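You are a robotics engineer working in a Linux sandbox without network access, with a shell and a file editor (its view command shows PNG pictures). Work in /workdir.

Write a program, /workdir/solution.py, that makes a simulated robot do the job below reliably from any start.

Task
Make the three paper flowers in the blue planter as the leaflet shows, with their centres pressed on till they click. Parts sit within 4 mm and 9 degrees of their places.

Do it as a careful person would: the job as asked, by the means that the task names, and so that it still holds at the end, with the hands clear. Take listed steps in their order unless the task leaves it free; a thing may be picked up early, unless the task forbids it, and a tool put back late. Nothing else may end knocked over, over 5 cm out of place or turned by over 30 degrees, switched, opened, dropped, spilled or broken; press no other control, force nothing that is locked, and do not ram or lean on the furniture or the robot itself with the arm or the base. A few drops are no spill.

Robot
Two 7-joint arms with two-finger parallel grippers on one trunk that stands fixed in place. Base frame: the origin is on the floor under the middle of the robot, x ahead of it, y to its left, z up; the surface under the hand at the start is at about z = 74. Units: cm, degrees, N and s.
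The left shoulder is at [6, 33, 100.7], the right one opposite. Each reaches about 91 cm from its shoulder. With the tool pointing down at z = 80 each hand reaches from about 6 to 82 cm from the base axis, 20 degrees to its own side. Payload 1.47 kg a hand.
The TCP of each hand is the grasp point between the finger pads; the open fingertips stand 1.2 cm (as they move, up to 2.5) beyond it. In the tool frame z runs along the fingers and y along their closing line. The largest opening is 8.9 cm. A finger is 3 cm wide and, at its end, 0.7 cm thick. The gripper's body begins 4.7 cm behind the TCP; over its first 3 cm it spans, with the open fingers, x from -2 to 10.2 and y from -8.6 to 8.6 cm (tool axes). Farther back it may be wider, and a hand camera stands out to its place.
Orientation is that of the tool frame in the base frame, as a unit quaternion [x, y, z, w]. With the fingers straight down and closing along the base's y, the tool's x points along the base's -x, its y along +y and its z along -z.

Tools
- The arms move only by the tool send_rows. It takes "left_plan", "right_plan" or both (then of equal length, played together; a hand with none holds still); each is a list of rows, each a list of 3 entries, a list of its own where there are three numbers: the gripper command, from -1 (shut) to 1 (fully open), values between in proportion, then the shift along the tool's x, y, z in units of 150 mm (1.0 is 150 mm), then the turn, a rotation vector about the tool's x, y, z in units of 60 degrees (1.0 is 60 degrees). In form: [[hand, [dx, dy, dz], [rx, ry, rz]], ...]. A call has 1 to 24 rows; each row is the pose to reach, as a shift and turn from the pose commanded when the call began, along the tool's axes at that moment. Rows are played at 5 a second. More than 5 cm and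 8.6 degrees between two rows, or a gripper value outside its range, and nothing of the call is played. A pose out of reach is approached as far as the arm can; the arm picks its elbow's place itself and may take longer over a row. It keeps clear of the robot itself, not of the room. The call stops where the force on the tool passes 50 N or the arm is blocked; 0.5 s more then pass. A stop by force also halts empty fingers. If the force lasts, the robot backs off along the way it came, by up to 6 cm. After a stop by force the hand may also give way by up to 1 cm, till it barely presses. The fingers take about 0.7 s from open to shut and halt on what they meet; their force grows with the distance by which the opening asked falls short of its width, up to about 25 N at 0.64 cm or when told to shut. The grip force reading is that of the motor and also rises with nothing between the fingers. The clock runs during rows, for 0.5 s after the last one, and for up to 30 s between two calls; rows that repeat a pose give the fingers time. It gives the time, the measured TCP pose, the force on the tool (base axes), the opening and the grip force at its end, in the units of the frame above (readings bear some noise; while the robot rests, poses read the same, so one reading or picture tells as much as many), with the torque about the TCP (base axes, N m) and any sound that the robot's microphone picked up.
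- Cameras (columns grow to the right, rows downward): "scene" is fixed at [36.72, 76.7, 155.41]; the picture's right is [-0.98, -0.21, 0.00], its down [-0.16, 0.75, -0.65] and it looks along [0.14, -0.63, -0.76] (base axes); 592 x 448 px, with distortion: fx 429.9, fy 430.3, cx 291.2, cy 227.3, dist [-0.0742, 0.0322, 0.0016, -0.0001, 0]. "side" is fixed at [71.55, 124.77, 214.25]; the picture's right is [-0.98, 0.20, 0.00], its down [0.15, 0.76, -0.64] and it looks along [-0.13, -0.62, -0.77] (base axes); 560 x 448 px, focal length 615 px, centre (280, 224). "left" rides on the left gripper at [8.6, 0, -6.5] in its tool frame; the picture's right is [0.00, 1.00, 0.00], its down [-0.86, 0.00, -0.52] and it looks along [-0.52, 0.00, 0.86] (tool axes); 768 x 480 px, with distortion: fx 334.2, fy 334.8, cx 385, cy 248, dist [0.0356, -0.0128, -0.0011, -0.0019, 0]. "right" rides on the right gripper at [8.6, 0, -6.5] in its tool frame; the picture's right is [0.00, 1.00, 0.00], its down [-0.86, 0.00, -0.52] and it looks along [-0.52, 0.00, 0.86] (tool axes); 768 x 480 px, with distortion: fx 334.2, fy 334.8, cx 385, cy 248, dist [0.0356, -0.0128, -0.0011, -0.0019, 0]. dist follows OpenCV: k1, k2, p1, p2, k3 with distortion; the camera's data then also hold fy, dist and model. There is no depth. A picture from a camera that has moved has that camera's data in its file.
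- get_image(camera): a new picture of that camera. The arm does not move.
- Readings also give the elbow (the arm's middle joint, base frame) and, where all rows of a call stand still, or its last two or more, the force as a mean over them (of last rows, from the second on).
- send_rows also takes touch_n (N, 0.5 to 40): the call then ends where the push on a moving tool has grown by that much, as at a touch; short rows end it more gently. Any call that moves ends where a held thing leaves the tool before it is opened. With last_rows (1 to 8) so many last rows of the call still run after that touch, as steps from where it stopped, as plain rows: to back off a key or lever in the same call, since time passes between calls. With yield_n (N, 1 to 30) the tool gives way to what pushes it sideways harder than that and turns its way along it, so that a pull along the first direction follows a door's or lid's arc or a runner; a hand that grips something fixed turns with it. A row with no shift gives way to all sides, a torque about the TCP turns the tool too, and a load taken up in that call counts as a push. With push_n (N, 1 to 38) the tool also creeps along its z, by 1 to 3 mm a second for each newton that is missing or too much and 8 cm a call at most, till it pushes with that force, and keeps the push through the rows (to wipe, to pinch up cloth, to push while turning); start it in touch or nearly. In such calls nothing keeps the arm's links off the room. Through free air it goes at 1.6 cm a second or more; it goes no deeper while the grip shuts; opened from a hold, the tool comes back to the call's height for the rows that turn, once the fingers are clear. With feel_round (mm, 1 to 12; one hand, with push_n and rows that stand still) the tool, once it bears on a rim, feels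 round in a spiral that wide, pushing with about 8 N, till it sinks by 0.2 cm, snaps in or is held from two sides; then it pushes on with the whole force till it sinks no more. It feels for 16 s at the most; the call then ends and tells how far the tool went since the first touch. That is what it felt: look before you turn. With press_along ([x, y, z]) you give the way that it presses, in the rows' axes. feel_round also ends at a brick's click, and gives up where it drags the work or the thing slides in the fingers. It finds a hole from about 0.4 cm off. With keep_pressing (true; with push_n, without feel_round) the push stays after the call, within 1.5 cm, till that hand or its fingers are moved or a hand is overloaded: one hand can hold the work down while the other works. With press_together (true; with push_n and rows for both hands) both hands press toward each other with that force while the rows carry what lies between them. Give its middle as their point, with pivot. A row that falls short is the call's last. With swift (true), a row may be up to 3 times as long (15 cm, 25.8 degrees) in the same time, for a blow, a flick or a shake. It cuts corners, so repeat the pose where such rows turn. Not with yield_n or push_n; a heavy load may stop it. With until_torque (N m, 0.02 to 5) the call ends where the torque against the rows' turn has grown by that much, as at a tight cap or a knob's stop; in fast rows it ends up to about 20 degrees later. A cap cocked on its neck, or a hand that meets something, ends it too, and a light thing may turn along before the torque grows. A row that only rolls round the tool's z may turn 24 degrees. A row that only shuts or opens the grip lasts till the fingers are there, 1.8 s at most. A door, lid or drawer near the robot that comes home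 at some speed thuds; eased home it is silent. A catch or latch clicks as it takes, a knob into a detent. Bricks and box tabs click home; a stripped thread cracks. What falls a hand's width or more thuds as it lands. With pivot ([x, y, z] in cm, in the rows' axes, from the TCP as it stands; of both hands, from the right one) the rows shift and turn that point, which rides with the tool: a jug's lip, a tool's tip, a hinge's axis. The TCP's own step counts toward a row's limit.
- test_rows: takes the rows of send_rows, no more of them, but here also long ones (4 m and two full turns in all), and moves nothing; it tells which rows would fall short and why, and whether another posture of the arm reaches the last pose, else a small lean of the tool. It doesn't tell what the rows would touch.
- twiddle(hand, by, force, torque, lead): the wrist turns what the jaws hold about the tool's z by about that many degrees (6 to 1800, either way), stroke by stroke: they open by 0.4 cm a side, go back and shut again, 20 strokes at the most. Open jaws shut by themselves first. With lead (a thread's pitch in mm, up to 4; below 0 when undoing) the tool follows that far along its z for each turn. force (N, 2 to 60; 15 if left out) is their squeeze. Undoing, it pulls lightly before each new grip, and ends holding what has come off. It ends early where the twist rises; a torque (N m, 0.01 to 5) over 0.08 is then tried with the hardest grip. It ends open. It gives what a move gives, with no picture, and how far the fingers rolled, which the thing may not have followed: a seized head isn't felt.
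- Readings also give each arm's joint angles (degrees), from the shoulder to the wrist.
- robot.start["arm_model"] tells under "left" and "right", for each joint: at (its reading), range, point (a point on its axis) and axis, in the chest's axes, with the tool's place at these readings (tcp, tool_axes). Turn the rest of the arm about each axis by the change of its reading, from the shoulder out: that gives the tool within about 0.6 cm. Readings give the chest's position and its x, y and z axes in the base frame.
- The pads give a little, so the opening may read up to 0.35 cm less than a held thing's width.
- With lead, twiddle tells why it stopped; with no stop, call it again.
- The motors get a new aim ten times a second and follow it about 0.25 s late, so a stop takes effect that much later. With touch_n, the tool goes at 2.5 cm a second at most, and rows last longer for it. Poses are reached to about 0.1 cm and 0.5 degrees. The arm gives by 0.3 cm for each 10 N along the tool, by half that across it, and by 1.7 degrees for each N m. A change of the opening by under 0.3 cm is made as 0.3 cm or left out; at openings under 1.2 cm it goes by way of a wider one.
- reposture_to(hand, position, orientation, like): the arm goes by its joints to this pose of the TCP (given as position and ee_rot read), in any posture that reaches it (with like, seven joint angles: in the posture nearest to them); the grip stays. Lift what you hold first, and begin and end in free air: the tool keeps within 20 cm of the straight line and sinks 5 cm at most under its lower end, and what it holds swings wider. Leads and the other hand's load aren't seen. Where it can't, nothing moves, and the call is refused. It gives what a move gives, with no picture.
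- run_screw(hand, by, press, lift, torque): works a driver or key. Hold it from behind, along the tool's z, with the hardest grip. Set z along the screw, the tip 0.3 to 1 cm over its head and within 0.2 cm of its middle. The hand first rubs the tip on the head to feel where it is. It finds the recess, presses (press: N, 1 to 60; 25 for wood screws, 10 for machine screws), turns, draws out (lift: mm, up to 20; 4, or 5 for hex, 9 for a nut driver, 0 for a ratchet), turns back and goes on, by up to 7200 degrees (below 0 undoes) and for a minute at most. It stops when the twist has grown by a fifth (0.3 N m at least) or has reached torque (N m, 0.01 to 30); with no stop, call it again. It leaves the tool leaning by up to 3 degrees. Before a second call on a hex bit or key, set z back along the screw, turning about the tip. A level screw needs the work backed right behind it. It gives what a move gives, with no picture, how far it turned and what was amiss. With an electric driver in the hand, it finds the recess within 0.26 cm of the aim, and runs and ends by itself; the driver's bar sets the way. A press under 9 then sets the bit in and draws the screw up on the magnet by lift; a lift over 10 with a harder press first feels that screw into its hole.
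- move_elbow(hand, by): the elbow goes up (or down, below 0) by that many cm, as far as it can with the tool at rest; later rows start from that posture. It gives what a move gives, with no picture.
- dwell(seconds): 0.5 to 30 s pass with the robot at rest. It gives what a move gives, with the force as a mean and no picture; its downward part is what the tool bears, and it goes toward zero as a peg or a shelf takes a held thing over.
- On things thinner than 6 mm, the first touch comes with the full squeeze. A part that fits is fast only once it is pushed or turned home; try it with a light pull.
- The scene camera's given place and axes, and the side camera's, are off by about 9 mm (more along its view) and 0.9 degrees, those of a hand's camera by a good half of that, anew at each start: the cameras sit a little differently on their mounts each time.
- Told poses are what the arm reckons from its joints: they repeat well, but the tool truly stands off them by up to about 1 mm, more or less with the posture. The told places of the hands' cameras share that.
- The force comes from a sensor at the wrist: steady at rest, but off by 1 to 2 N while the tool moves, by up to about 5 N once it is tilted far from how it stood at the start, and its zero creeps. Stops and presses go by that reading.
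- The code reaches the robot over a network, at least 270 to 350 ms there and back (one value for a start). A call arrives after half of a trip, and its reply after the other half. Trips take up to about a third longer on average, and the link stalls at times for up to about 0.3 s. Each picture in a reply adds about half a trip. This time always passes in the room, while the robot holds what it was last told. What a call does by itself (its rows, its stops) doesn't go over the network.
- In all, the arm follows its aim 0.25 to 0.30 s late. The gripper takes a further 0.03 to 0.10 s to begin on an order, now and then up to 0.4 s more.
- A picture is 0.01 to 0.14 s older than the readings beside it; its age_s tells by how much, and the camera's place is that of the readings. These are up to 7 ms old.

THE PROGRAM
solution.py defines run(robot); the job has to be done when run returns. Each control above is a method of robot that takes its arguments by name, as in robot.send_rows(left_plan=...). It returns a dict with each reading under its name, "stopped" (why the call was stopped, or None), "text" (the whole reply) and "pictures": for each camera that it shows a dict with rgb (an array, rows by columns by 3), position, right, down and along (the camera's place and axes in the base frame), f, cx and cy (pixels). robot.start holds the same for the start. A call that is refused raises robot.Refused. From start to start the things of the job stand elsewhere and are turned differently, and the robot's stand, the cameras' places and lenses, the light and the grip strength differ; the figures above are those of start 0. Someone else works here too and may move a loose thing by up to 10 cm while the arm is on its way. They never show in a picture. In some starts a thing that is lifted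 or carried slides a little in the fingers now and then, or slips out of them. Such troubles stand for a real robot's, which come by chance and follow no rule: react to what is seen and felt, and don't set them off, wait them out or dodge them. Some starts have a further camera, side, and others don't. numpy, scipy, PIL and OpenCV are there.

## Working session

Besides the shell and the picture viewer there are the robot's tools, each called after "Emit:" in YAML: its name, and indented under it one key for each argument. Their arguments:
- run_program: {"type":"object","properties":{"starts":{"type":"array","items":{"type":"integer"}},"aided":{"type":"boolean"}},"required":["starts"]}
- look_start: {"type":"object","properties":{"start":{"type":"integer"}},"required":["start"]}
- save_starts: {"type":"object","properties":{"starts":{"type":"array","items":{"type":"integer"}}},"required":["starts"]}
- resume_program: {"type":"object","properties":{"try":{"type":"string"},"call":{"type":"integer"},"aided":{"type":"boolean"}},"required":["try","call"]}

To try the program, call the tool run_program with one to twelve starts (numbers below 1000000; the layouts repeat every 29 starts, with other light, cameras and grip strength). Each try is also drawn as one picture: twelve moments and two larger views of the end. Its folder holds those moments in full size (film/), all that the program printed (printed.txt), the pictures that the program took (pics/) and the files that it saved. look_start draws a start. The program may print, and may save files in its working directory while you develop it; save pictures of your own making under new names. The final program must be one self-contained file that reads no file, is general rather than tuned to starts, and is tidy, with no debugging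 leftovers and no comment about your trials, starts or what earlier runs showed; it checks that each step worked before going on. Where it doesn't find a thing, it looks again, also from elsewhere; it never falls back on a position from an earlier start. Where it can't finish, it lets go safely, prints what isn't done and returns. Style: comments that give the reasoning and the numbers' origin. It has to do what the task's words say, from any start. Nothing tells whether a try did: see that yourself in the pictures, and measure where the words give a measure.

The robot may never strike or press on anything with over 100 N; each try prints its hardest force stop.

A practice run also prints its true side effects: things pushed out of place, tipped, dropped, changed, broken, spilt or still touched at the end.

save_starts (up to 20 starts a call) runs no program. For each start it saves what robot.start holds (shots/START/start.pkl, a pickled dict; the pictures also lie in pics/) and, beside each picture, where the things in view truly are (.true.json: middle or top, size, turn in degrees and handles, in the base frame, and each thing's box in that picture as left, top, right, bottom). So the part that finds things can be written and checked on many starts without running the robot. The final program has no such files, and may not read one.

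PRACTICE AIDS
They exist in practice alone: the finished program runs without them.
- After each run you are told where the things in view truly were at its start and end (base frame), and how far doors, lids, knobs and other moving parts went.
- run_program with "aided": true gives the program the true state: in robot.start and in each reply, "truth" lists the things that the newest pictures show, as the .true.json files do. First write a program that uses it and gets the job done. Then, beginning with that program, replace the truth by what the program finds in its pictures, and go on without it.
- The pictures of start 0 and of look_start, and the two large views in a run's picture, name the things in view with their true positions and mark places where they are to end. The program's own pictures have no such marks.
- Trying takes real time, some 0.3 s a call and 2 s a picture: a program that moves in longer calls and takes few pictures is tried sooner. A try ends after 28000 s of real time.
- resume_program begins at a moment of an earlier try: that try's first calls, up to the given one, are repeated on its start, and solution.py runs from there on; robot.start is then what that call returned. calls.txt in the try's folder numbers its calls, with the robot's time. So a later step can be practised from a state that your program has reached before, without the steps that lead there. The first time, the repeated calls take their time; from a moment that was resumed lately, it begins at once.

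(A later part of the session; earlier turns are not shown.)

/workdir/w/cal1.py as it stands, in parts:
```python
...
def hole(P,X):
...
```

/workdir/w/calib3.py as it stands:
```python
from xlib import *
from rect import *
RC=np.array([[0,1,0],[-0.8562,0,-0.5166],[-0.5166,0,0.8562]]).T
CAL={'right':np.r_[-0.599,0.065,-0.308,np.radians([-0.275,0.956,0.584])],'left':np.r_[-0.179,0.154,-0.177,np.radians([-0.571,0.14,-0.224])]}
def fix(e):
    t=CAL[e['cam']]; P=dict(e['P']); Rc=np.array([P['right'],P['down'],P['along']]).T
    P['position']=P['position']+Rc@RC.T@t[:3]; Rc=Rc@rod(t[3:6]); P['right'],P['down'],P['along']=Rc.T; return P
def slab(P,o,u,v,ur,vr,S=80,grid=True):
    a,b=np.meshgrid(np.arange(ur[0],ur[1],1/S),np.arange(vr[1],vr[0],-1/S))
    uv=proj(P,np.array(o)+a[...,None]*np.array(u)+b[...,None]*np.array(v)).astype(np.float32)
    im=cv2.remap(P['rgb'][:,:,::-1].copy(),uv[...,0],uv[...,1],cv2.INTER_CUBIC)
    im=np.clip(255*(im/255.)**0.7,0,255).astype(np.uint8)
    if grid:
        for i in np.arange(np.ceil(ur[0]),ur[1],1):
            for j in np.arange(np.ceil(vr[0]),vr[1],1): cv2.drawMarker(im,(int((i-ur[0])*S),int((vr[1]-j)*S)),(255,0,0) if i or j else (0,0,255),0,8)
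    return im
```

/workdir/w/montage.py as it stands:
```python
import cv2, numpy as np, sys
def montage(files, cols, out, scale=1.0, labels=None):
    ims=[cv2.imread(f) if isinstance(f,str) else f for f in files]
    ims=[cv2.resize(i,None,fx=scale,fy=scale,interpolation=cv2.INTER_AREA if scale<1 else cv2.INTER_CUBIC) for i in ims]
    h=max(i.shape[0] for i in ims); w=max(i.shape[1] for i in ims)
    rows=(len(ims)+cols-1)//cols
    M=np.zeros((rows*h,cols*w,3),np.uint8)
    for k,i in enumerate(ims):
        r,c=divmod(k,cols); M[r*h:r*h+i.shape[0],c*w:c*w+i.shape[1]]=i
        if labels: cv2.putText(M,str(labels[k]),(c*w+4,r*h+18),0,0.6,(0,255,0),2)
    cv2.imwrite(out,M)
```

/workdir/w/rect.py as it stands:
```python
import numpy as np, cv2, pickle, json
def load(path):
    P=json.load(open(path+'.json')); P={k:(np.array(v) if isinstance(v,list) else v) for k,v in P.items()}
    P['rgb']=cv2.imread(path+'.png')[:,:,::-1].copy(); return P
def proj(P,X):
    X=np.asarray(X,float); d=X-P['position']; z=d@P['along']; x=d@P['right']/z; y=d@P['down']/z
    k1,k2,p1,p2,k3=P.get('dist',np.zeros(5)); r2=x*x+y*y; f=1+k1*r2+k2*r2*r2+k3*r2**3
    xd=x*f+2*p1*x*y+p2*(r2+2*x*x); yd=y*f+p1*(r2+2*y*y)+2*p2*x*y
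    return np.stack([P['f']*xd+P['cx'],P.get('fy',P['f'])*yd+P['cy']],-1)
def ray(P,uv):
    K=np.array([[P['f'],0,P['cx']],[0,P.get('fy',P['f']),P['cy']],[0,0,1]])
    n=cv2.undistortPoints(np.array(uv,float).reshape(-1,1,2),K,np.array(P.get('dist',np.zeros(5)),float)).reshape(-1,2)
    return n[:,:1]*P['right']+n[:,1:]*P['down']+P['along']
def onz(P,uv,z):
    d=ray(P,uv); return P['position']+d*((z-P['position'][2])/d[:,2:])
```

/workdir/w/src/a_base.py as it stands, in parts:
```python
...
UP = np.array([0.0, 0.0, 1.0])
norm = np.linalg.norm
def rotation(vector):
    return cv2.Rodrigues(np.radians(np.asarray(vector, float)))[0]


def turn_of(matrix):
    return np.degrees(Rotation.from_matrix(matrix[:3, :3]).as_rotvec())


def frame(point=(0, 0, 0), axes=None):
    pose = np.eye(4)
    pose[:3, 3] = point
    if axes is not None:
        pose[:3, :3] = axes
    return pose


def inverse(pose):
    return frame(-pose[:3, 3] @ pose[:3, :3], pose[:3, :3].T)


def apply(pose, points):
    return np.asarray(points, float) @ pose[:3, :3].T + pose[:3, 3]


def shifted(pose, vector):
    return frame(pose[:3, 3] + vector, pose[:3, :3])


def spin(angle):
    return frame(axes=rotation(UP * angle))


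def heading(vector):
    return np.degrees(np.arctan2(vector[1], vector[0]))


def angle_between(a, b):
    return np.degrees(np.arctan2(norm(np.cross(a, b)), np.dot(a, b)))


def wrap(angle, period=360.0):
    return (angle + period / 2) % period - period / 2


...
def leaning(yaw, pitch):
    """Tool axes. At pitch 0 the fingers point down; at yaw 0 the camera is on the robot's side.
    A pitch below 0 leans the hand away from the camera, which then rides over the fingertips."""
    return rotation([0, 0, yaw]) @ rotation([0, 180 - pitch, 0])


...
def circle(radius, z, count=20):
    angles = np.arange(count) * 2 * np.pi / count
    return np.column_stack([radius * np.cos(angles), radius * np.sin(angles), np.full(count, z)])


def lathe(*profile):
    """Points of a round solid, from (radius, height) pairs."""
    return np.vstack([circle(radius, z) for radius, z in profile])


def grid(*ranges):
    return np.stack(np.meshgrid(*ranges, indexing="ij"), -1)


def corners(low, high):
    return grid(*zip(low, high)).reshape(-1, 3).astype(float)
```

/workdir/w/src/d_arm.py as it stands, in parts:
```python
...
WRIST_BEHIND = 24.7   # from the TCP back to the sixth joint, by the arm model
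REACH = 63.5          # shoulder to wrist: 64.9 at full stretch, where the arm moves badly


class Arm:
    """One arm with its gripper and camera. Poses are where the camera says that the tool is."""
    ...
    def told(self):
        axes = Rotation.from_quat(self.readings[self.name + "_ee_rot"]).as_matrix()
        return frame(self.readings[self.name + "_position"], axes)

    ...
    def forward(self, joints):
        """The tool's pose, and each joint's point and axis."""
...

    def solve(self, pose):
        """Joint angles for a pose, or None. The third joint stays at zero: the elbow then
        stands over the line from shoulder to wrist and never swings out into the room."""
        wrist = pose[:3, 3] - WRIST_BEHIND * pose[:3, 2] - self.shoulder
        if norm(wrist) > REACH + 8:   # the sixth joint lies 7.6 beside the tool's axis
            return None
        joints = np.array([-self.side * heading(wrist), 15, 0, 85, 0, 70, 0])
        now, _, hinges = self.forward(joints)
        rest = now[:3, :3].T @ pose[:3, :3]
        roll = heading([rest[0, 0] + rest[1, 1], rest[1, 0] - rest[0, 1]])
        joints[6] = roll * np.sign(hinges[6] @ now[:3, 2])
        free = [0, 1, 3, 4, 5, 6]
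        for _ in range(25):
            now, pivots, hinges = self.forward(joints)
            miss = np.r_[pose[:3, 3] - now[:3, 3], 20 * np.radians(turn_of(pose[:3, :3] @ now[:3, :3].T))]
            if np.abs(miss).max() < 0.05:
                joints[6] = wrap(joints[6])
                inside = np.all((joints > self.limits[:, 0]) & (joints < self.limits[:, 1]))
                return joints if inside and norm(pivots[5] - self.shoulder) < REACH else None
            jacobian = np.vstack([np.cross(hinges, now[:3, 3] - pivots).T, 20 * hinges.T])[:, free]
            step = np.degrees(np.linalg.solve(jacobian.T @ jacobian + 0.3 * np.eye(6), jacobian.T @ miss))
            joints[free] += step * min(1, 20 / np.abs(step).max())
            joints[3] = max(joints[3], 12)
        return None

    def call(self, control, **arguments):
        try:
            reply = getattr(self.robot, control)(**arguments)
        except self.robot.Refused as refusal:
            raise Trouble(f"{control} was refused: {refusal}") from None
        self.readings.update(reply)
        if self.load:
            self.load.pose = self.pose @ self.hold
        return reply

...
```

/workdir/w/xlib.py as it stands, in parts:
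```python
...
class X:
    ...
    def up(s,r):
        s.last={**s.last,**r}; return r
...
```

```bash
cd /workdir/w; python - <<'E'
s=open('src/d_arm.py').read()
a=s.index('    def solve(self, pose):'); b=s.index('    def call(self')
s=s[:a]+'''    def solve(self, pose):
        """Joint angles for a pose, or None. The spare freedom keeps the third and fifth joints near
        zero: the elbow then stands over the line from shoulder to wrist, not out in the room."""
        wrist = pose[:3, 3] - WRIST_BEHIND * pose[:3, 2] - self.shoulder
        if norm(wrist) > REACH + 8:   # the sixth joint lies 7.6 beside the tool's axis
            return None
        joints = np.array([-self.side * heading(wrist), 15, 0, 85, 0, 70, 0])
        now, _, hinges = self.forward(joints)
        rest = now[:3, :3].T @ pose[:3, :3]
        roll = heading([rest[0, 0] + rest[1, 1], rest[1, 0] - rest[0, 1]])
        joints[6] = roll * np.sign(hinges[6] @ now[:3, 2])
        dislike = np.array([0, 0, 16, 0, 1, 0, 0])
        for _ in range(25):
            now, pivots, hinges = self.forward(joints)
            miss = np.r_[pose[:3, 3] - now[:3, 3], 20 * np.radians(turn_of(pose[:3, :3] @ now[:3, :3].T))]
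            if np.abs(miss).max() < 0.05:
                joints[6] = wrap(joints[6])
                inside = np.all((joints > self.limits[:, 0]) & (joints < self.limits[:, 1]))
                return joints if inside and NEAREST < norm(pivots[5] - self.shoulder) < REACH else None
            jacobian = np.vstack([np.cross(hinges, now[:3, 3] - pivots).T, 20 * hinges.T])
            left, gains, right = np.linalg.svd(jacobian)
            step = np.degrees((miss @ left * gains / (gains ** 2 + 0.3)) @ right[:6])
            spare = right[6]
            step -= 0.7 * spare * (spare @ (dislike * (joints + step))) / (spare @ (dislike * spare) + 0.05)
            joints += step * min(1, 25 / np.abs(step).max())
            joints[3] = max(joints[3], 12)
        return None

'''+s[b:]
s=s.replace("moves badly\n","moves badly\nNEAREST = 27.0        # nearer than this the forearm folds on to the upper arm\n")
open('src/d_arm.py','w').write(s)
E
cat > t_ik.py <<'E'
import pickle,time,types
exec(open('src/a_base.py').read()+open('src/d_arm.py').read())
np.set_printoptions(precision=0,suppress=True,linewidth=150)
st=pickle.load(open('../shots/3/start.pkl','rb')); rb=types.SimpleNamespace(start=st)
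a=Arm(rb,'right',dict(st))
for p,pit in [((55,0,86),-35),((55,0,80),-35),((62,-20,76),-35),((40,-30,76),-35)]:
    az=heading(np.array(p)-a.shoulder)
    for d in (5,15,30,60,90,130,165):
        t=time.time(); q=a.solve(frame(p,leaning(az+180+d,pit))); t=time.time()-t
        print(p,d,q,None if q is None else norm(a.forward(q)[1][5]-a.shoulder).round(1),round(t*1000,1))
E
python t_ik.py
cat > src/b_parts.py <<'E'
# ---------------------------------------------------------------- the things of the job

TABLE = 74.0
BOARD = 0.8                      # thickness of the boards that some parts lie on
PLANTER_SIZE = (24.0, 5.4, 4.7)
HOLES = (-8.8, 8.8, 0.0)         # along the planter; the ends first, as the tall flower overhangs them
HOLE_DEPTH = 3.5
SOCKET_HEIGHT = 2.8              # the stems wait in wooden sockets
COLLAR = 5.25                    # a stem's foot to the top of its collar
TIP = 3.1                        # length of the thin wooden tip over the green shaft


class Kind:
    """A shape, as measured in calibrated close-ups. Its frame is at its foot, z along its axis.
    The outlines are convex solids and thin sheets; folds is its symmetry, 0 if it is round."""

    def __init__(self, name, solids, sheets=(), radius=0.0, bore=0.0, folds=0):
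        self.name, self.radius, self.bore, self.folds = name, radius, bore, folds
        outlines = list(solids) + list(sheets)
        self.points = np.vstack(outlines)
        self.cuts = np.cumsum([len(outline) for outline in outlines])[:-1]
        self.solids = len(solids)
        self.height = max(solid[:, 2].max() for solid in solids)
        self.span = norm(self.points[:, :2], axis=1).max()
        self.middle = np.array([0, 0, (self.points[:, 2].min() + self.height) / 2])
        self.cloud = np.vstack([solid[::4] for solid in solids] + [sheet[::3] for sheet in sheets])


def petalled(name, radius, height, bore, folds, profile, cup):
    """A hub with petals. A petal's profile lists radius, half width and height; its sides curl up."""
    r, half, z = np.array(profile).T
    side = np.column_stack([r, half, z + cup * half ** 2])
    petal = np.vstack([side, side[::-1] * [1, -1, 1]])
    petals = [apply(spin(360 * i / folds), petal) for i in range(folds)]
    return Kind(name, [lathe((radius, 0), (radius, height))], petals, radius, bore, folds)


def stem_kind(name, length, hidden=0.0):
    """The green of a stem, from the height at which it comes out of its socket or hole."""
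    shaft = lathe((0.52, hidden), (0.52, length - TIP))
    collar = lathe((0.52, COLLAR - 0.65), (0.9, COLLAR - 0.2), (0.9, COLLAR))
    kind = Kind(name, [shaft, collar], radius=0.52)
    kind.length = length
    kind.cloud = np.vstack([circle(0.5, z, 3) for z in np.arange(length, hidden, -1.2)] + [circle(0.9, COLLAR, 6)])
    return kind


def planter_kind():
    length, width, height = PLANTER_SIZE
    kind = Kind("planter", [corners((-length / 2, -width / 2, 0), (length / 2, width / 2, height))], folds=2)
    kind.cloud = grid(np.linspace(-length / 2, length / 2, 21), [-width / 2, 0, width / 2],
                      np.linspace(1, height, 4)).reshape(-1, 3)
    return kind


PLANTER = planter_kind()
SOCKET = Kind("socket", [lathe((1.6, 0), (1.6, SOCKET_HEIGHT))])
SHORT, TALL = stem_kind("short stem", 13.6), stem_kind("tall stem", 17.6)
LEAF = petalled("leaf pair", 0.93, 1.35, 0.62, 2, cup=0.0, profile=[
    (0.9, 0.25, 0.15), (1.2, 0.55, 0.2), (1.6, 0.85, 0.35), (2.0, 1.03, 0.5), (2.4, 1.08, 0.65),
    (3.0, 0.85, 0.9), (3.5, 0.5, 1.15), (4.0, 0.02, 1.4)])
LARGE = petalled("large ring", 0.8, 1.1, 0.35, 8, cup=0.0, profile=[
    (0.8, 0.3, 0.1), (1.6, 0.7, 0.35), (2.3, 1.0, 0.65), (2.7, 1.0, 0.85), (3.1, 0.85, 1.05),
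    (3.5, 0.5, 1.3), (3.8, 0.02, 1.5)])
SMALL = petalled("small ring", 0.8, 1.3, 0.35, 6, cup=0.0, profile=[
    (0.8, 0.25, 0.1), (1.2, 0.5, 0.25), (1.6, 0.75, 0.45), (2.0, 0.9, 0.7), (2.3, 0.8, 0.9),
    (2.55, 0.5, 1.1), (2.7, 0.05, 1.25)])
CENTRE = Kind("centre", [lathe((1.05, 0), (1.05, 1.15), (0.8, 1.55))], radius=1.05)


class Thing:
    def __init__(self, kind, colour, pose):
        self.kind, self.colour, self.pose = kind, colour, pose
        self.flower = None    # the hole of the planter that it is mounted over

    def __str__(self):
        return f"{self.colour} {self.kind.name}"

    @property
    def middle(self):
        return apply(self.pose, self.kind.middle)

    @property
    def cloud(self):
        return apply(self.pose, self.kind.cloud)

    @property
    def tilt(self):
        return angle_between(self.pose[:3, 2], UP)


def fingertip(gap):
    """How far the fingertips stand beyond the TCP. Each finger swings on 5.5 cm links."""
    return np.sqrt(5.5 ** 2 - (gap / 2 - 0.9) ** 2) - 3.0


def finger_boxes(gap):
    """The finger on the +y side as boxes in the tool frame: pad, back plate, and links."""
    tip, y = fingertip(gap), gap / 2
    return [((-1.5, y, tip - 3.9), (1.5, y + 0.7, tip)),
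            ((-0.9, y, tip - 3.9), (0.9, y + 1.4, tip - 0.9)),
            ((-1.5, y, tip - 5.3), (1.5, y + 2.2, tip - 3.6)),
            ((-1.5, y, tip - 6.5), (1.5, y + 3.6, tip - 4.9)),
            ((-1.5, 0, -9.0), (1.5, max(6.3, y + 4.2), tip - 6.0))]


E
cat > src/c_vision.py <<'E'
# ---------------------------------------------------------------- vision

CAMERA_IN_TOOL = frame((8.6, 0, -6.5), np.array([[0, 1, 0], [-0.8562, 0, -0.5166], [-0.5166, 0, 0.8562]]).T)

# Colours as (log R/G, log B/G) less those of the table in the same camera, which takes out shade
# and colour cast. Wood has several: the table, its dark grain, its glare, and the boards.
COLOURS = {"wood": [(0.0, 0.0), (0.05, -0.09), (-0.05, 0.08), (-0.10, -0.01)],
           "white": [(-0.21, 0.22)], "blue": [(-0.39, 0.39)], "pink": [(0.33, 0.46)],
           "purple": [(0.03, 0.71)], "orange": [(0.19, -0.29)], "yellow": [(-0.06, -0.63)],
           "green": [(-0.57, -0.27), (-0.48, -0.33)]}


def chroma(rgb):
    r, g, b = np.moveaxis(np.log(rgb.astype(np.float32) + 4), -1, 0)
    return np.stack([r - g, b - g, g], -1)


def likeness(tones, colour):
    """From 0 to 1: whether each pixel is nearer to this colour than to any other."""
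    def distance(names):
        return np.sqrt(np.min([(tones[..., 0] - a) ** 2 + (tones[..., 1] - b) ** 2
                               for name in names for a, b in COLOURS[name]], axis=0))
    lead = distance(set(COLOURS) - {colour}) - distance([colour])
    like = np.clip(0.5 + lead / 0.12, 0, 1)
    if colour == "white":   # the fingers and the planter's sides are as neutral, but dark
        like *= np.clip((tones[..., 2] + 0.9) / 0.3, 0, 1)
    return like.astype(np.float32)


class View:
    """A picture of a hand camera, with the state of that hand when it was taken."""

    def __init__(self, picture, arm):
        self.arm, self.rgb, self.gap = arm, picture["rgb"], arm.gap
        self.told = frame(picture["position"], np.column_stack([picture[k] for k in ("right", "down", "along")]))
        self.told[:3, :3] = Rotation.from_matrix(self.told[:3, :3]).as_matrix()
        self.focal = np.array([picture["f"], picture.get("fy", picture["f"])])
        self.centre = np.array([picture["cx"], picture["cy"]])
        self.lens = np.array(picture.get("dist", np.zeros(5)), float)
        self.size = np.array(self.rgb.shape[1::-1])
        self.load, self.hold = arm.load, arm.hold

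    @property
    def camera(self):
        return shifted(self.told @ self.arm.mount, self.arm.offset)

    @property
    def tool(self):
        return shifted(self.told @ inverse(CAMERA_IN_TOOL), self.arm.offset)

    def distort(self, flat):
        """Pixels of points on the plane z = 1 of the camera; those far outside go off the picture."""
        k1, k2, p1, p2, k3 = self.lens
        x, y = flat[..., 0], flat[..., 1]
        r2 = np.minimum(x * x + y * y, 2.5)
        radial = 1 + r2 * (k1 + r2 * (k2 + r2 * k3))
        bent = np.stack([x * radial + 2 * p1 * x * y + p2 * (r2 + 2 * x * x),
                         y * radial + 2 * p2 * x * y + p1 * (r2 + 2 * y * y)], -1)
        return np.where(r2[..., None] < 2.5, bent * self.focal + self.centre, -99.0)

    def project(self, points):
        local = apply(inverse(self.camera), points)
        return self.distort(local[..., :2] / np.maximum(local[..., 2:], 1e-3))

    def inside(self, pixels, border=3):
        return np.all((pixels > border) & (pixels < self.size - border), axis=-1)

    def sample(self, image, pixels):
        return cv2.remap(image, pixels.astype(np.float32), None, cv2.INTER_LINEAR)

    def hand(self):
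        """The fingers and their load as (kind, pose): they hide what is behind them."""
        boxes = [corners(*box) * [1, side, 1] for box in finger_boxes(self.gap)[:4] for side in (1, -1)]
        hidden = [(Kind("fingers", boxes), self.tool)]
        return hidden + ([(self.load.kind, self.tool @ self.hold)] if self.load else [])


class Patch:
    """An undistorted cut-out round a shape, with square cells of a given size at the shape."""

    def __init__(self, view, kind, pose, margin, cell):
        self.view, self.cell, self.back = view, cell, inverse(view.camera)
        local = apply(self.back @ pose, kind.points)
        self.scale = max(local[:, 2].mean(), 5.0) / cell
        flat = local[:, :2] / np.maximum(local[:, 2:], 2.0)
        edge = view.size / 2 / view.focal * self.scale
        self.corner = np.floor(np.clip(flat.min(0) * self.scale - margin / cell, -edge, edge))
        far = np.clip(flat.max(0) * self.scale + margin / cell, -edge, edge)
        self.width, self.height = np.maximum(far - self.corner, 2).astype(int)
        cells = grid(np.arange(self.height), np.arange(self.width))[..., ::-1]
        pixels = view.distort((cells + self.corner) / self.scale)
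        smooth = cv2.GaussianBlur(view.rgb, (0, 0), max(0.6, 0.4 * view.focal[0] / self.scale))
        self.tones = chroma(view.sample(smooth, pixels)) - view.arm.table_colour
        self.weight = view.inside(pixels).astype(np.float32)

    def draw(self, kind, pose, grow=0.0):
        """The shape's silhouette, drawn three times as fine for soft edges."""
        local = apply(self.back @ pose, kind.points)
        flat = local[:, :2] / np.maximum(local[:, 2:], 1.0) * self.scale - self.corner
        canvas = np.zeros((3 * self.height, 3 * self.width), np.uint8)
        for i, outline in enumerate(np.split(np.round((3 * flat + 1) * 8).astype(np.int32), kind.cuts)):
            cv2.fillPoly(canvas, [cv2.convexHull(outline) if i < kind.solids else outline], 255, shift=3)
        image = cv2.resize(canvas, (self.width, self.height), interpolation=cv2.INTER_AREA)
        if grow:
            image = cv2.dilate(image, cv2.getStructuringElement(cv2.MORPH_ELLIPSE, (2 * round(grow / self.cell) + 1,) * 2))
        return image.astype(np.float32) / 255

    def hide(self, shapes, grow):
        for kind, pose in shapes:
            self.weight *= 1 - self.draw(kind, pose, grow)


def soften(image):
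    return cv2.GaussianBlur(image, (0, 0), 1.3)


class Outline(Patch):
    """What a view shows of a thing's colour, to be compared with its drawn silhouette."""

    def __init__(self, view, kind, colour, pose, others=(), margin=0.6, cell=0.06):
        super().__init__(view, kind, pose, margin, cell)
        self.kind = kind
        self.seen = soften(likeness(self.tones, colour))
        self.hide(others, 0.15 + 2 * cell)

    def residual(self, pose):
        return ((soften(self.draw(self.kind, pose)) - self.seen) * self.weight).ravel() * self.cell ** 0.5

    def areas(self, pose):
        """Areas that disagree, that are drawn and in sight, and that are drawn at all."""
        drawn = soften(self.draw(self.kind, pose))
        wrong = np.clip(2 * np.abs(drawn - self.seen) - 0.4, 0, 1)
        return np.array([(wrong * self.weight).sum(), (drawn * self.weight).sum(), drawn.sum()]) * self.cell ** 2


def fit(patches, pose, middle, spread, rounds=10, expected=None):
    """The pose whose silhouettes agree best with the patches (Gauss-Newton).
    spread is how far it is likely to be from the expected pose, along and about that pose's axes."""
    expected = pose if expected is None else expected

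    def posed(change):
        turn = rotation(change[3:])
        return expected @ frame(change[:3] + middle - turn @ middle, turn)

    def residual(change):
        # In these units an outline 10 cm long that is 0.1 mm off counts like one spread.
        moved = posed(change)
        return np.concatenate([patch.residual(moved) * patch.cell ** 0.5 * 18 for patch in patches] + [change / spread])

    offset = inverse(expected) @ pose
    change = np.r_[apply(offset, middle) - middle, turn_of(offset)]
    span = max(1.5, patches[0].kind.span, patches[0].kind.height / 2)
    steps = 0.7 * patches[0].cell * np.r_[np.ones(3), np.full(3, np.degrees(1 / span))]
    now = residual(change)
    for _ in range(rounds):
        jacobian = np.column_stack([(residual(change + step) - residual(change - step)) / (2 * step.sum())
                                    for step in np.diag(steps)])
        step = -np.linalg.solve(jacobian.T @ jacobian, jacobian.T @ now)
        trials = [(residual(change + step * gain), gain) for gain in (0.4, 1.0, 2.0)]
        after, gain = min(trials, key=lambda trial: norm(trial[0]))
        if norm(after) > norm(now):
            break
        now, change = after, change + step * gain
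        if np.abs(step * gain / steps).max() < 0.1:
            break
    return posed(change), float(now @ now)


E
cat > dv.py <<'E'
import pickle,time,types,glob,sys
exec(''.join(open(f).read() for f in sorted(glob.glob('/workdir/w/src/*.py'))))
np.set_printoptions(precision=2,suppress=True,linewidth=170)
from montage import montage
def show(p,pose,z=3):
    im=np.exp(p.tones+p.view.arm.table_colour); g=im[...,2]; im=np.stack([im[...,1]*g,g,im[...,0]*g],-1)-4
    im=255*(np.clip(im,0,255)/255)**0.7*(0.45+0.55*p.weight[...,None])
    im=cv2.resize(im.astype(np.uint8),None,fx=z,fy=z,interpolation=cv2.INTER_CUBIC)
    for a,c in((p.seen,(255,255,0)),(p.draw(p.kind,pose),(0,0,255))):
        m=(cv2.resize(a,None,fx=z,fy=z,interpolation=cv2.INTER_LINEAR)>0.5).astype(np.uint8)
        cv2.drawContours(im,cv2.findContours(m,cv2.RETR_LIST,cv2.CHAIN_APPROX_NONE)[0],-1,c,1)
    return im
E
cat > t_shape.py <<'E'
exec(open('dv.py').read())
from calib3 import CAL,RC
L=pickle.load(open('../runs/009_start3/log.pkl','rb'))
arms={}
for h in CAL:
    a=types.SimpleNamespace(gap=8.89,load=None,hold=None,offset=np.array([0,0,-0.19 if h=='right' else 0.1]),mount=frame(RC.T@CAL[h][:3],rotation(np.degrees(CAL[h][3:]))))
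    e=[e for e in L if e['cam']==h]; c=np.concatenate([chroma(x['P']['rgb'][:250:4,::4]).reshape(-1,3) for x in e]); c=c[(c[:,2]<4.95)&(c[:,2]>4.4)]
    a.table_colour=np.median(c,0); print(h,a.table_colour); arms[h]=a
V=[View(e['P'],arms[e['cam']]) for e in L]
S=[(LEAF,'green',[0,1,3],frame((51.5,-44.2,74))@spin(-24)),(SMALL,'orange',[5,6,7,8],frame((45.8,-26.7,74.8))@spin(-13)),(CENTRE,'yellow',[12,13,14],frame((60.5,-1.1,74))),(LARGE,'pink',[15,16,17,18],frame((45.8,32.5,74.8))@spin(123)),(stem_kind('s',13.6,2.8),'green',[19,20],frame((49.9,23.5,74.8)))]
if __name__=='__main__':
  ims=[]
  for k,c,idx,T in S:
    t=time.time(); P=[Outline(V[i],k,c,T,V[i].hand()) for i in idx]; t1=time.time()
    F,cost=fit(P,T,k.middle,np.array([1,1,1,10,10,10.])); A=sum(p.areas(F) for p in P)
    print(k.name,F[:3,3],turn_of(inverse(T)@F),round(cost),A[0]/A[1],round(t1-t,2),round(time.time()-t1,2))
    ims+=[show(p,F,2) for p in P]
  montage([i[:340,:340] for i in ims],6,'m0.png')
E
python t_shape.py
```

```text
(55, 0, 86) 5 [ 30.  18.   8. 129.  29.  -2. -31.] 39.4 2.4
(55, 0, 86) 15 [ 35.  18.   3. 124.  58.   7. -68.] 41.6 1.7
(55, 0, 86) 30 [ 31.  19.   2. 121.  60.  19. -85.] 42.9 1.3
(55, 0, 86) 60 [  24.   24.    2.  109.   49.   44. -104.] 47.4 1.1
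(55, 0, 86) 90 [  21.   35.    2.   90.   36.   68. -120.] 54.1 0.9
(55, 0, 86) 130 [  24.   56.    1.   52.   21.   99. -141.] 62.8 0.9
(55, 0, 86) 165 None None 0.0
(55, 0, 80) 5 [ 25.  28.   5. 129. -19. -12.   9.] 39.4 1.7
(55, 0, 80) 15 [ 36.  28.   3. 118.  86.   5. -95.] 44.1 1.9
(55, 0, 80) 30 [  31.   27.    3.  118.   75.   16. -100.] 44.1 1.5
(55, 0, 80) 60 [  24.   31.    2.  109.   54.   39. -111.] 47.5 1.2
(55, 0, 80) 90 [  21.   41.    2.   91.   38.   62. -124.] 53.9 1.1
(55, 0, 80) 130 [  24.   60.    1.   55.   21.   93. -143.] 62.3 1.1
(55, 0, 80) 165 None None 0.0
(62, -20, 76) 5 [  7.  33.   2. 131. -13. -19.   4.] 38.3 1.7
(62, -20, 76) 15 [ -5.  35.   8. 127. -42. -17.  16.] 40.2 2.3
(62, -20, 76) 30 [  11.   31.    2.  118.   89.   16. -114.] 44.1 1.7
(62, -20, 76) 60 [   3.   34.    3.  111.   60.   36. -119.] 46.6 1.3
(62, -20, 76) 90 [   0.   42.    2.   95.   40.   58. -128.] 52.5 1.1
(62, -20, 76) 130 [   3.   58.    1.   64.   21.   86. -146.] 60.8 1.1
(62, -20, 76) 165 None None 1.5
(40, -30, 76) 5 None None 1.9
(40, -30, 76) 15 None None 2.9
(40, -30, 76) 30 None None 2.1
(40, -30, 76) 60 None None 1.5
(40, -30, 76) 90 [ -12.   11.    1.  146.   49.   46. -149.] 31.4 1.3
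(40, -30, 76) 130 [  -8.   20.    1.  131.   24.   60. -160.] 38.3 1.2
(40, -30, 76) 165 None None 1.1
right [ 0.27  -0.33   4.754]
left [ 0.249 -0.285  4.727]
leaf pair [ 51.392 -44.263  73.861] [-1.42   0.404  0.254] 518 0.06308963 0.01 0.03
small ring [ 45.75  -26.777  74.691] [-0.275 -0.315 -0.124] 994 0.114921525 0.01 0.04
centre [60.475 -1.29  73.806] [-3.883  0.265  1.691] 65 0.02594969 0.0 0.01
large ring [45.717 32.456 74.8  ] [-2.826 -0.295  0.029] 2052 0.09059934 0.01 0.06
s [50.118 23.492 74.833] [-0.414 -1.999  6.386] 1349 0.2635132 0.0 0.02
```

View /workdir/w/m0.png

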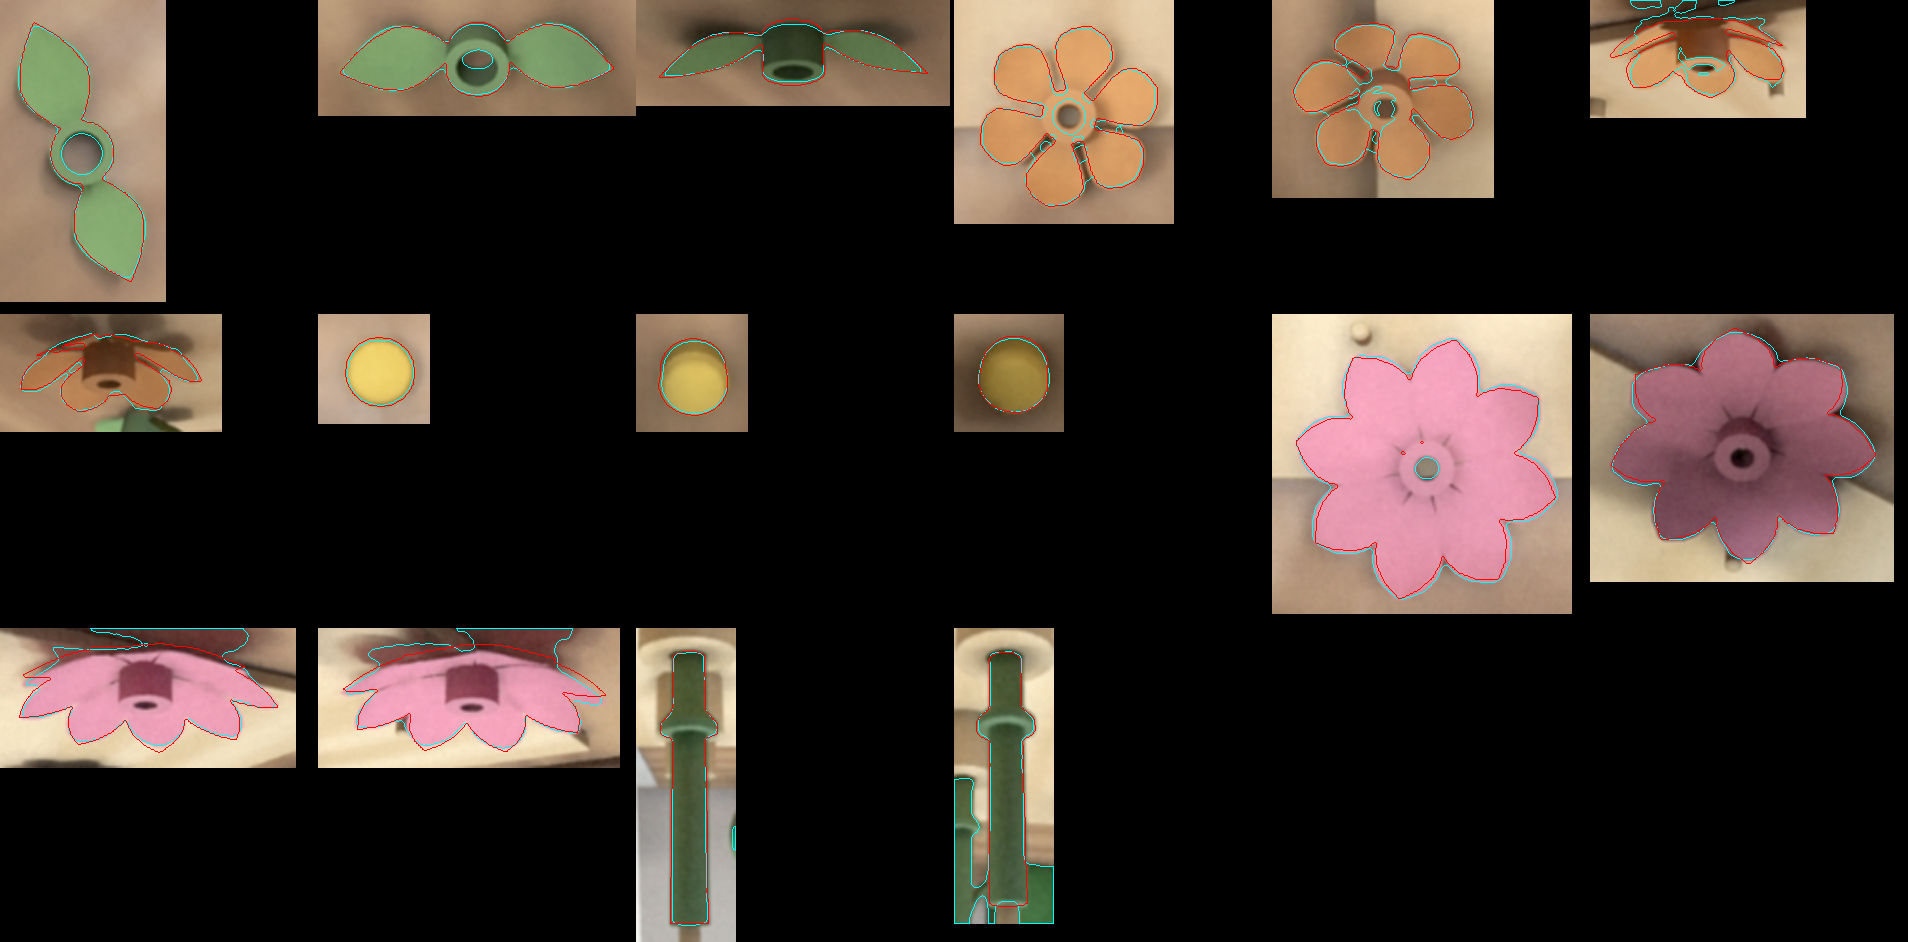

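```bash
cd /workdir/w; python - <<'E'
s=open('src/c_vision.py').read()
s=s.replace('''        self.seen = soften(likeness(self.tones, colour))
''','''        like = likeness(self.tones, colour)
        if colour in ("pink", "orange", "purple"):
            # Light from the petals tints their own shadow, which is told from them by being far darker.
            reach = np.ones((int(1.0 / cell) | 1,) * 2, np.uint8)
            brightest = cv2.dilate(np.where(like > 0.9, self.tones[..., 2], -9).astype(np.float32), reach)
            like *= np.clip((self.tones[..., 2] - brightest + 0.85) / 0.3, 0, 1)
        self.seen = soften(like)
''')
open('src/c_vision.py','w').write(s)
E
cat > t_shape2.py <<'E'
exec(open('t_shape.py').read().split("if __name__")[0])
L2=pickle.load(open('../runs/011_start3/log.pkl','rb'))
def vw(e):
    a=arms[e['cam']]; a.gap=e['r'][e['cam']+'_finger_gap']; return View(e['P'],a)
V2={i:vw(e) for i,e in enumerate(L2) if e['cam']!='scene'}
sets={'leaf':(LEAF,[('green',[V[0],V[1],V[3]],frame((51.5,-44.2,74))@spin(-24)),('green',[V[0],V[2],V[9],V2[6],V2[14]],frame((56,-35.6,74.8))@spin(179))]),
'small':(SMALL,[('orange',[V[5],V[6],V[7],V[8]],frame((45.8,-26.7,74.8))@spin(-13)),('white',[V[9],V[10],V[6],V2[14]],None)]),
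'large':(LARGE,[('pink',[V[15],V[16],V[17],V[18]],frame((45.8,32.5,74.8))@spin(123)),('purple',[V2[13]],frame((53.5,4.5,89.7)))])}
for t in L2[14]['r']['truth']:
    if 'leaf' in t['name'] or 'small' in t['name']: print(t['name'],t['centre'],t['yaw'])
prof={'leaf':[(0.9, 0.25, 0.15), (1.2, 0.55, 0.2), (1.6, 0.85, 0.35), (2.0, 1.03, 0.5), (2.4, 1.08, 0.65),(3.0, 0.85, 0.9), (3.5, 0.5, 1.15), (4.0, 0.02, 1.4)],
'large':[(0.8, 0.3, 0.1), (1.6, 0.7, 0.35), (2.3, 1.0, 0.65), (2.7, 1.0, 0.85), (3.1, 0.85, 1.05),(3.5, 0.5, 1.3), (3.8, 0.02, 1.5)],
'small':[(0.8, 0.25, 0.1), (1.2, 0.5, 0.25), (1.6, 0.75, 0.45), (2.0, 0.9, 0.7), (2.3, 0.8, 0.9),(2.55, 0.5, 1.1), (2.7, 0.05, 1.25)]}
ims=[]
for n,(k,S) in sets.items():
    S=[s for s in S if s[2] is not None]
    if n=='leaf': S=S[:1]
    p0=np.array(prof[n]); m=len(p0)
    def mk(x):
        p=p0.copy(); p[:,1]+=x[:m]; u=(p[:,0]-p[0,0])/(p[-1,0]-p[0,0]); p[:,0]+=u*x[m]; p[:,2]+=x[m+1]*u+x[m+2]*4*u*(1-u)+x[m+4]
        return petalled(n,k.radius,k.height,k.bore,k.folds,p,x[m+3]),p
    PP=[[Outline(v,k,c,T,v.hand(),cell=0.04) for v in vs] for c,vs,T in S]
    def res(x):
        kk=mk(x)[0]; out=[]
        for j,(P,s) in enumerate(zip(PP,S)):
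            d=x[m+5+4*j:m+9+4*j]; T=s[2]@frame(d[:3])@spin(d[3]*20)
            for p in P: p.kind=kk; out.append(p.residual(T)*0.2*18)
        return np.concatenate(out+[x/0.12])
    x=np.zeros(m+5+4*len(S))
    for it in range(10):
        r=res(x); J=np.column_stack([(res(x+d)-res(x-d))/0.06 for d in np.eye(len(x))*0.03]); x=x-0.8*np.linalg.solve(J.T@J,J.T@r)
    print(n,round(r@r),x[m:]); print(mk(x)[1].round(2).tolist()); res(x)
    for j,(P,s) in enumerate(zip(PP,S)):
        d=x[m+5+4*j:m+9+4*j]; ims+=[show(p,s[2]@frame(d[:3])@spin(d[3]*20),2) for p in P]
montage([i[:450,:450] for i in ims],4,'m0.png')
E
python t_shape2.py
```

```text
right [ 0.27  -0.33   4.754]
left [ 0.249 -0.285  4.727]
leaf pair [44.4, -35.0, 75.0] 40.0
small petal ring [56.3, -20.0, 75.4] -40.0
leaf pair [53.5, 4.6, 81.2] -50.0
small petal ring [45.8, -26.7, 75.4] -13.0
leaf pair [56.3, -35.6, 75.5] 179.0
small petal ring [68.1, -24.8, 75.5] 147.0
leaf 533 [-0.03  -0.104 -0.043 -0.031  0.088 -0.066 -0.084 -0.125  0.018]
[[0.9, 0.33, 0.24], [1.2, 0.55, 0.26], [1.59, 0.87, 0.38], [1.99, 1.06, 0.51], [2.39, 1.13, 0.65], [2.98, 0.93, 0.88], [3.47, 0.52, 1.13], [3.97, -0.02, 1.38]]
small 1817 [-0.048 -0.082  0.038 -0.05  -0.043 -0.038 -0.062  0.049 -0.014]
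[[0.8, 0.12, 0.06], [1.19, 0.5, 0.21], [1.58, 0.77, 0.41], [1.97, 0.88, 0.64], [2.26, 0.78, 0.82], [2.51, 0.48, 0.99], [2.65, 0.05, 1.12]]
large 1871 [-0.006 -0.159 -0.047  0.039 -0.584  0.003  0.127  0.767  0.006 -0.101 -0.063  0.534  0.215]
[[0.8, 0.3, -0.48], [1.6, 0.67, -0.31], [2.3, 1.06, -0.06], [2.7, 1.03, 0.12], [3.1, 0.94, 0.31], [3.49, 0.64, 0.56], [3.79, 0.09, 0.76]]
```

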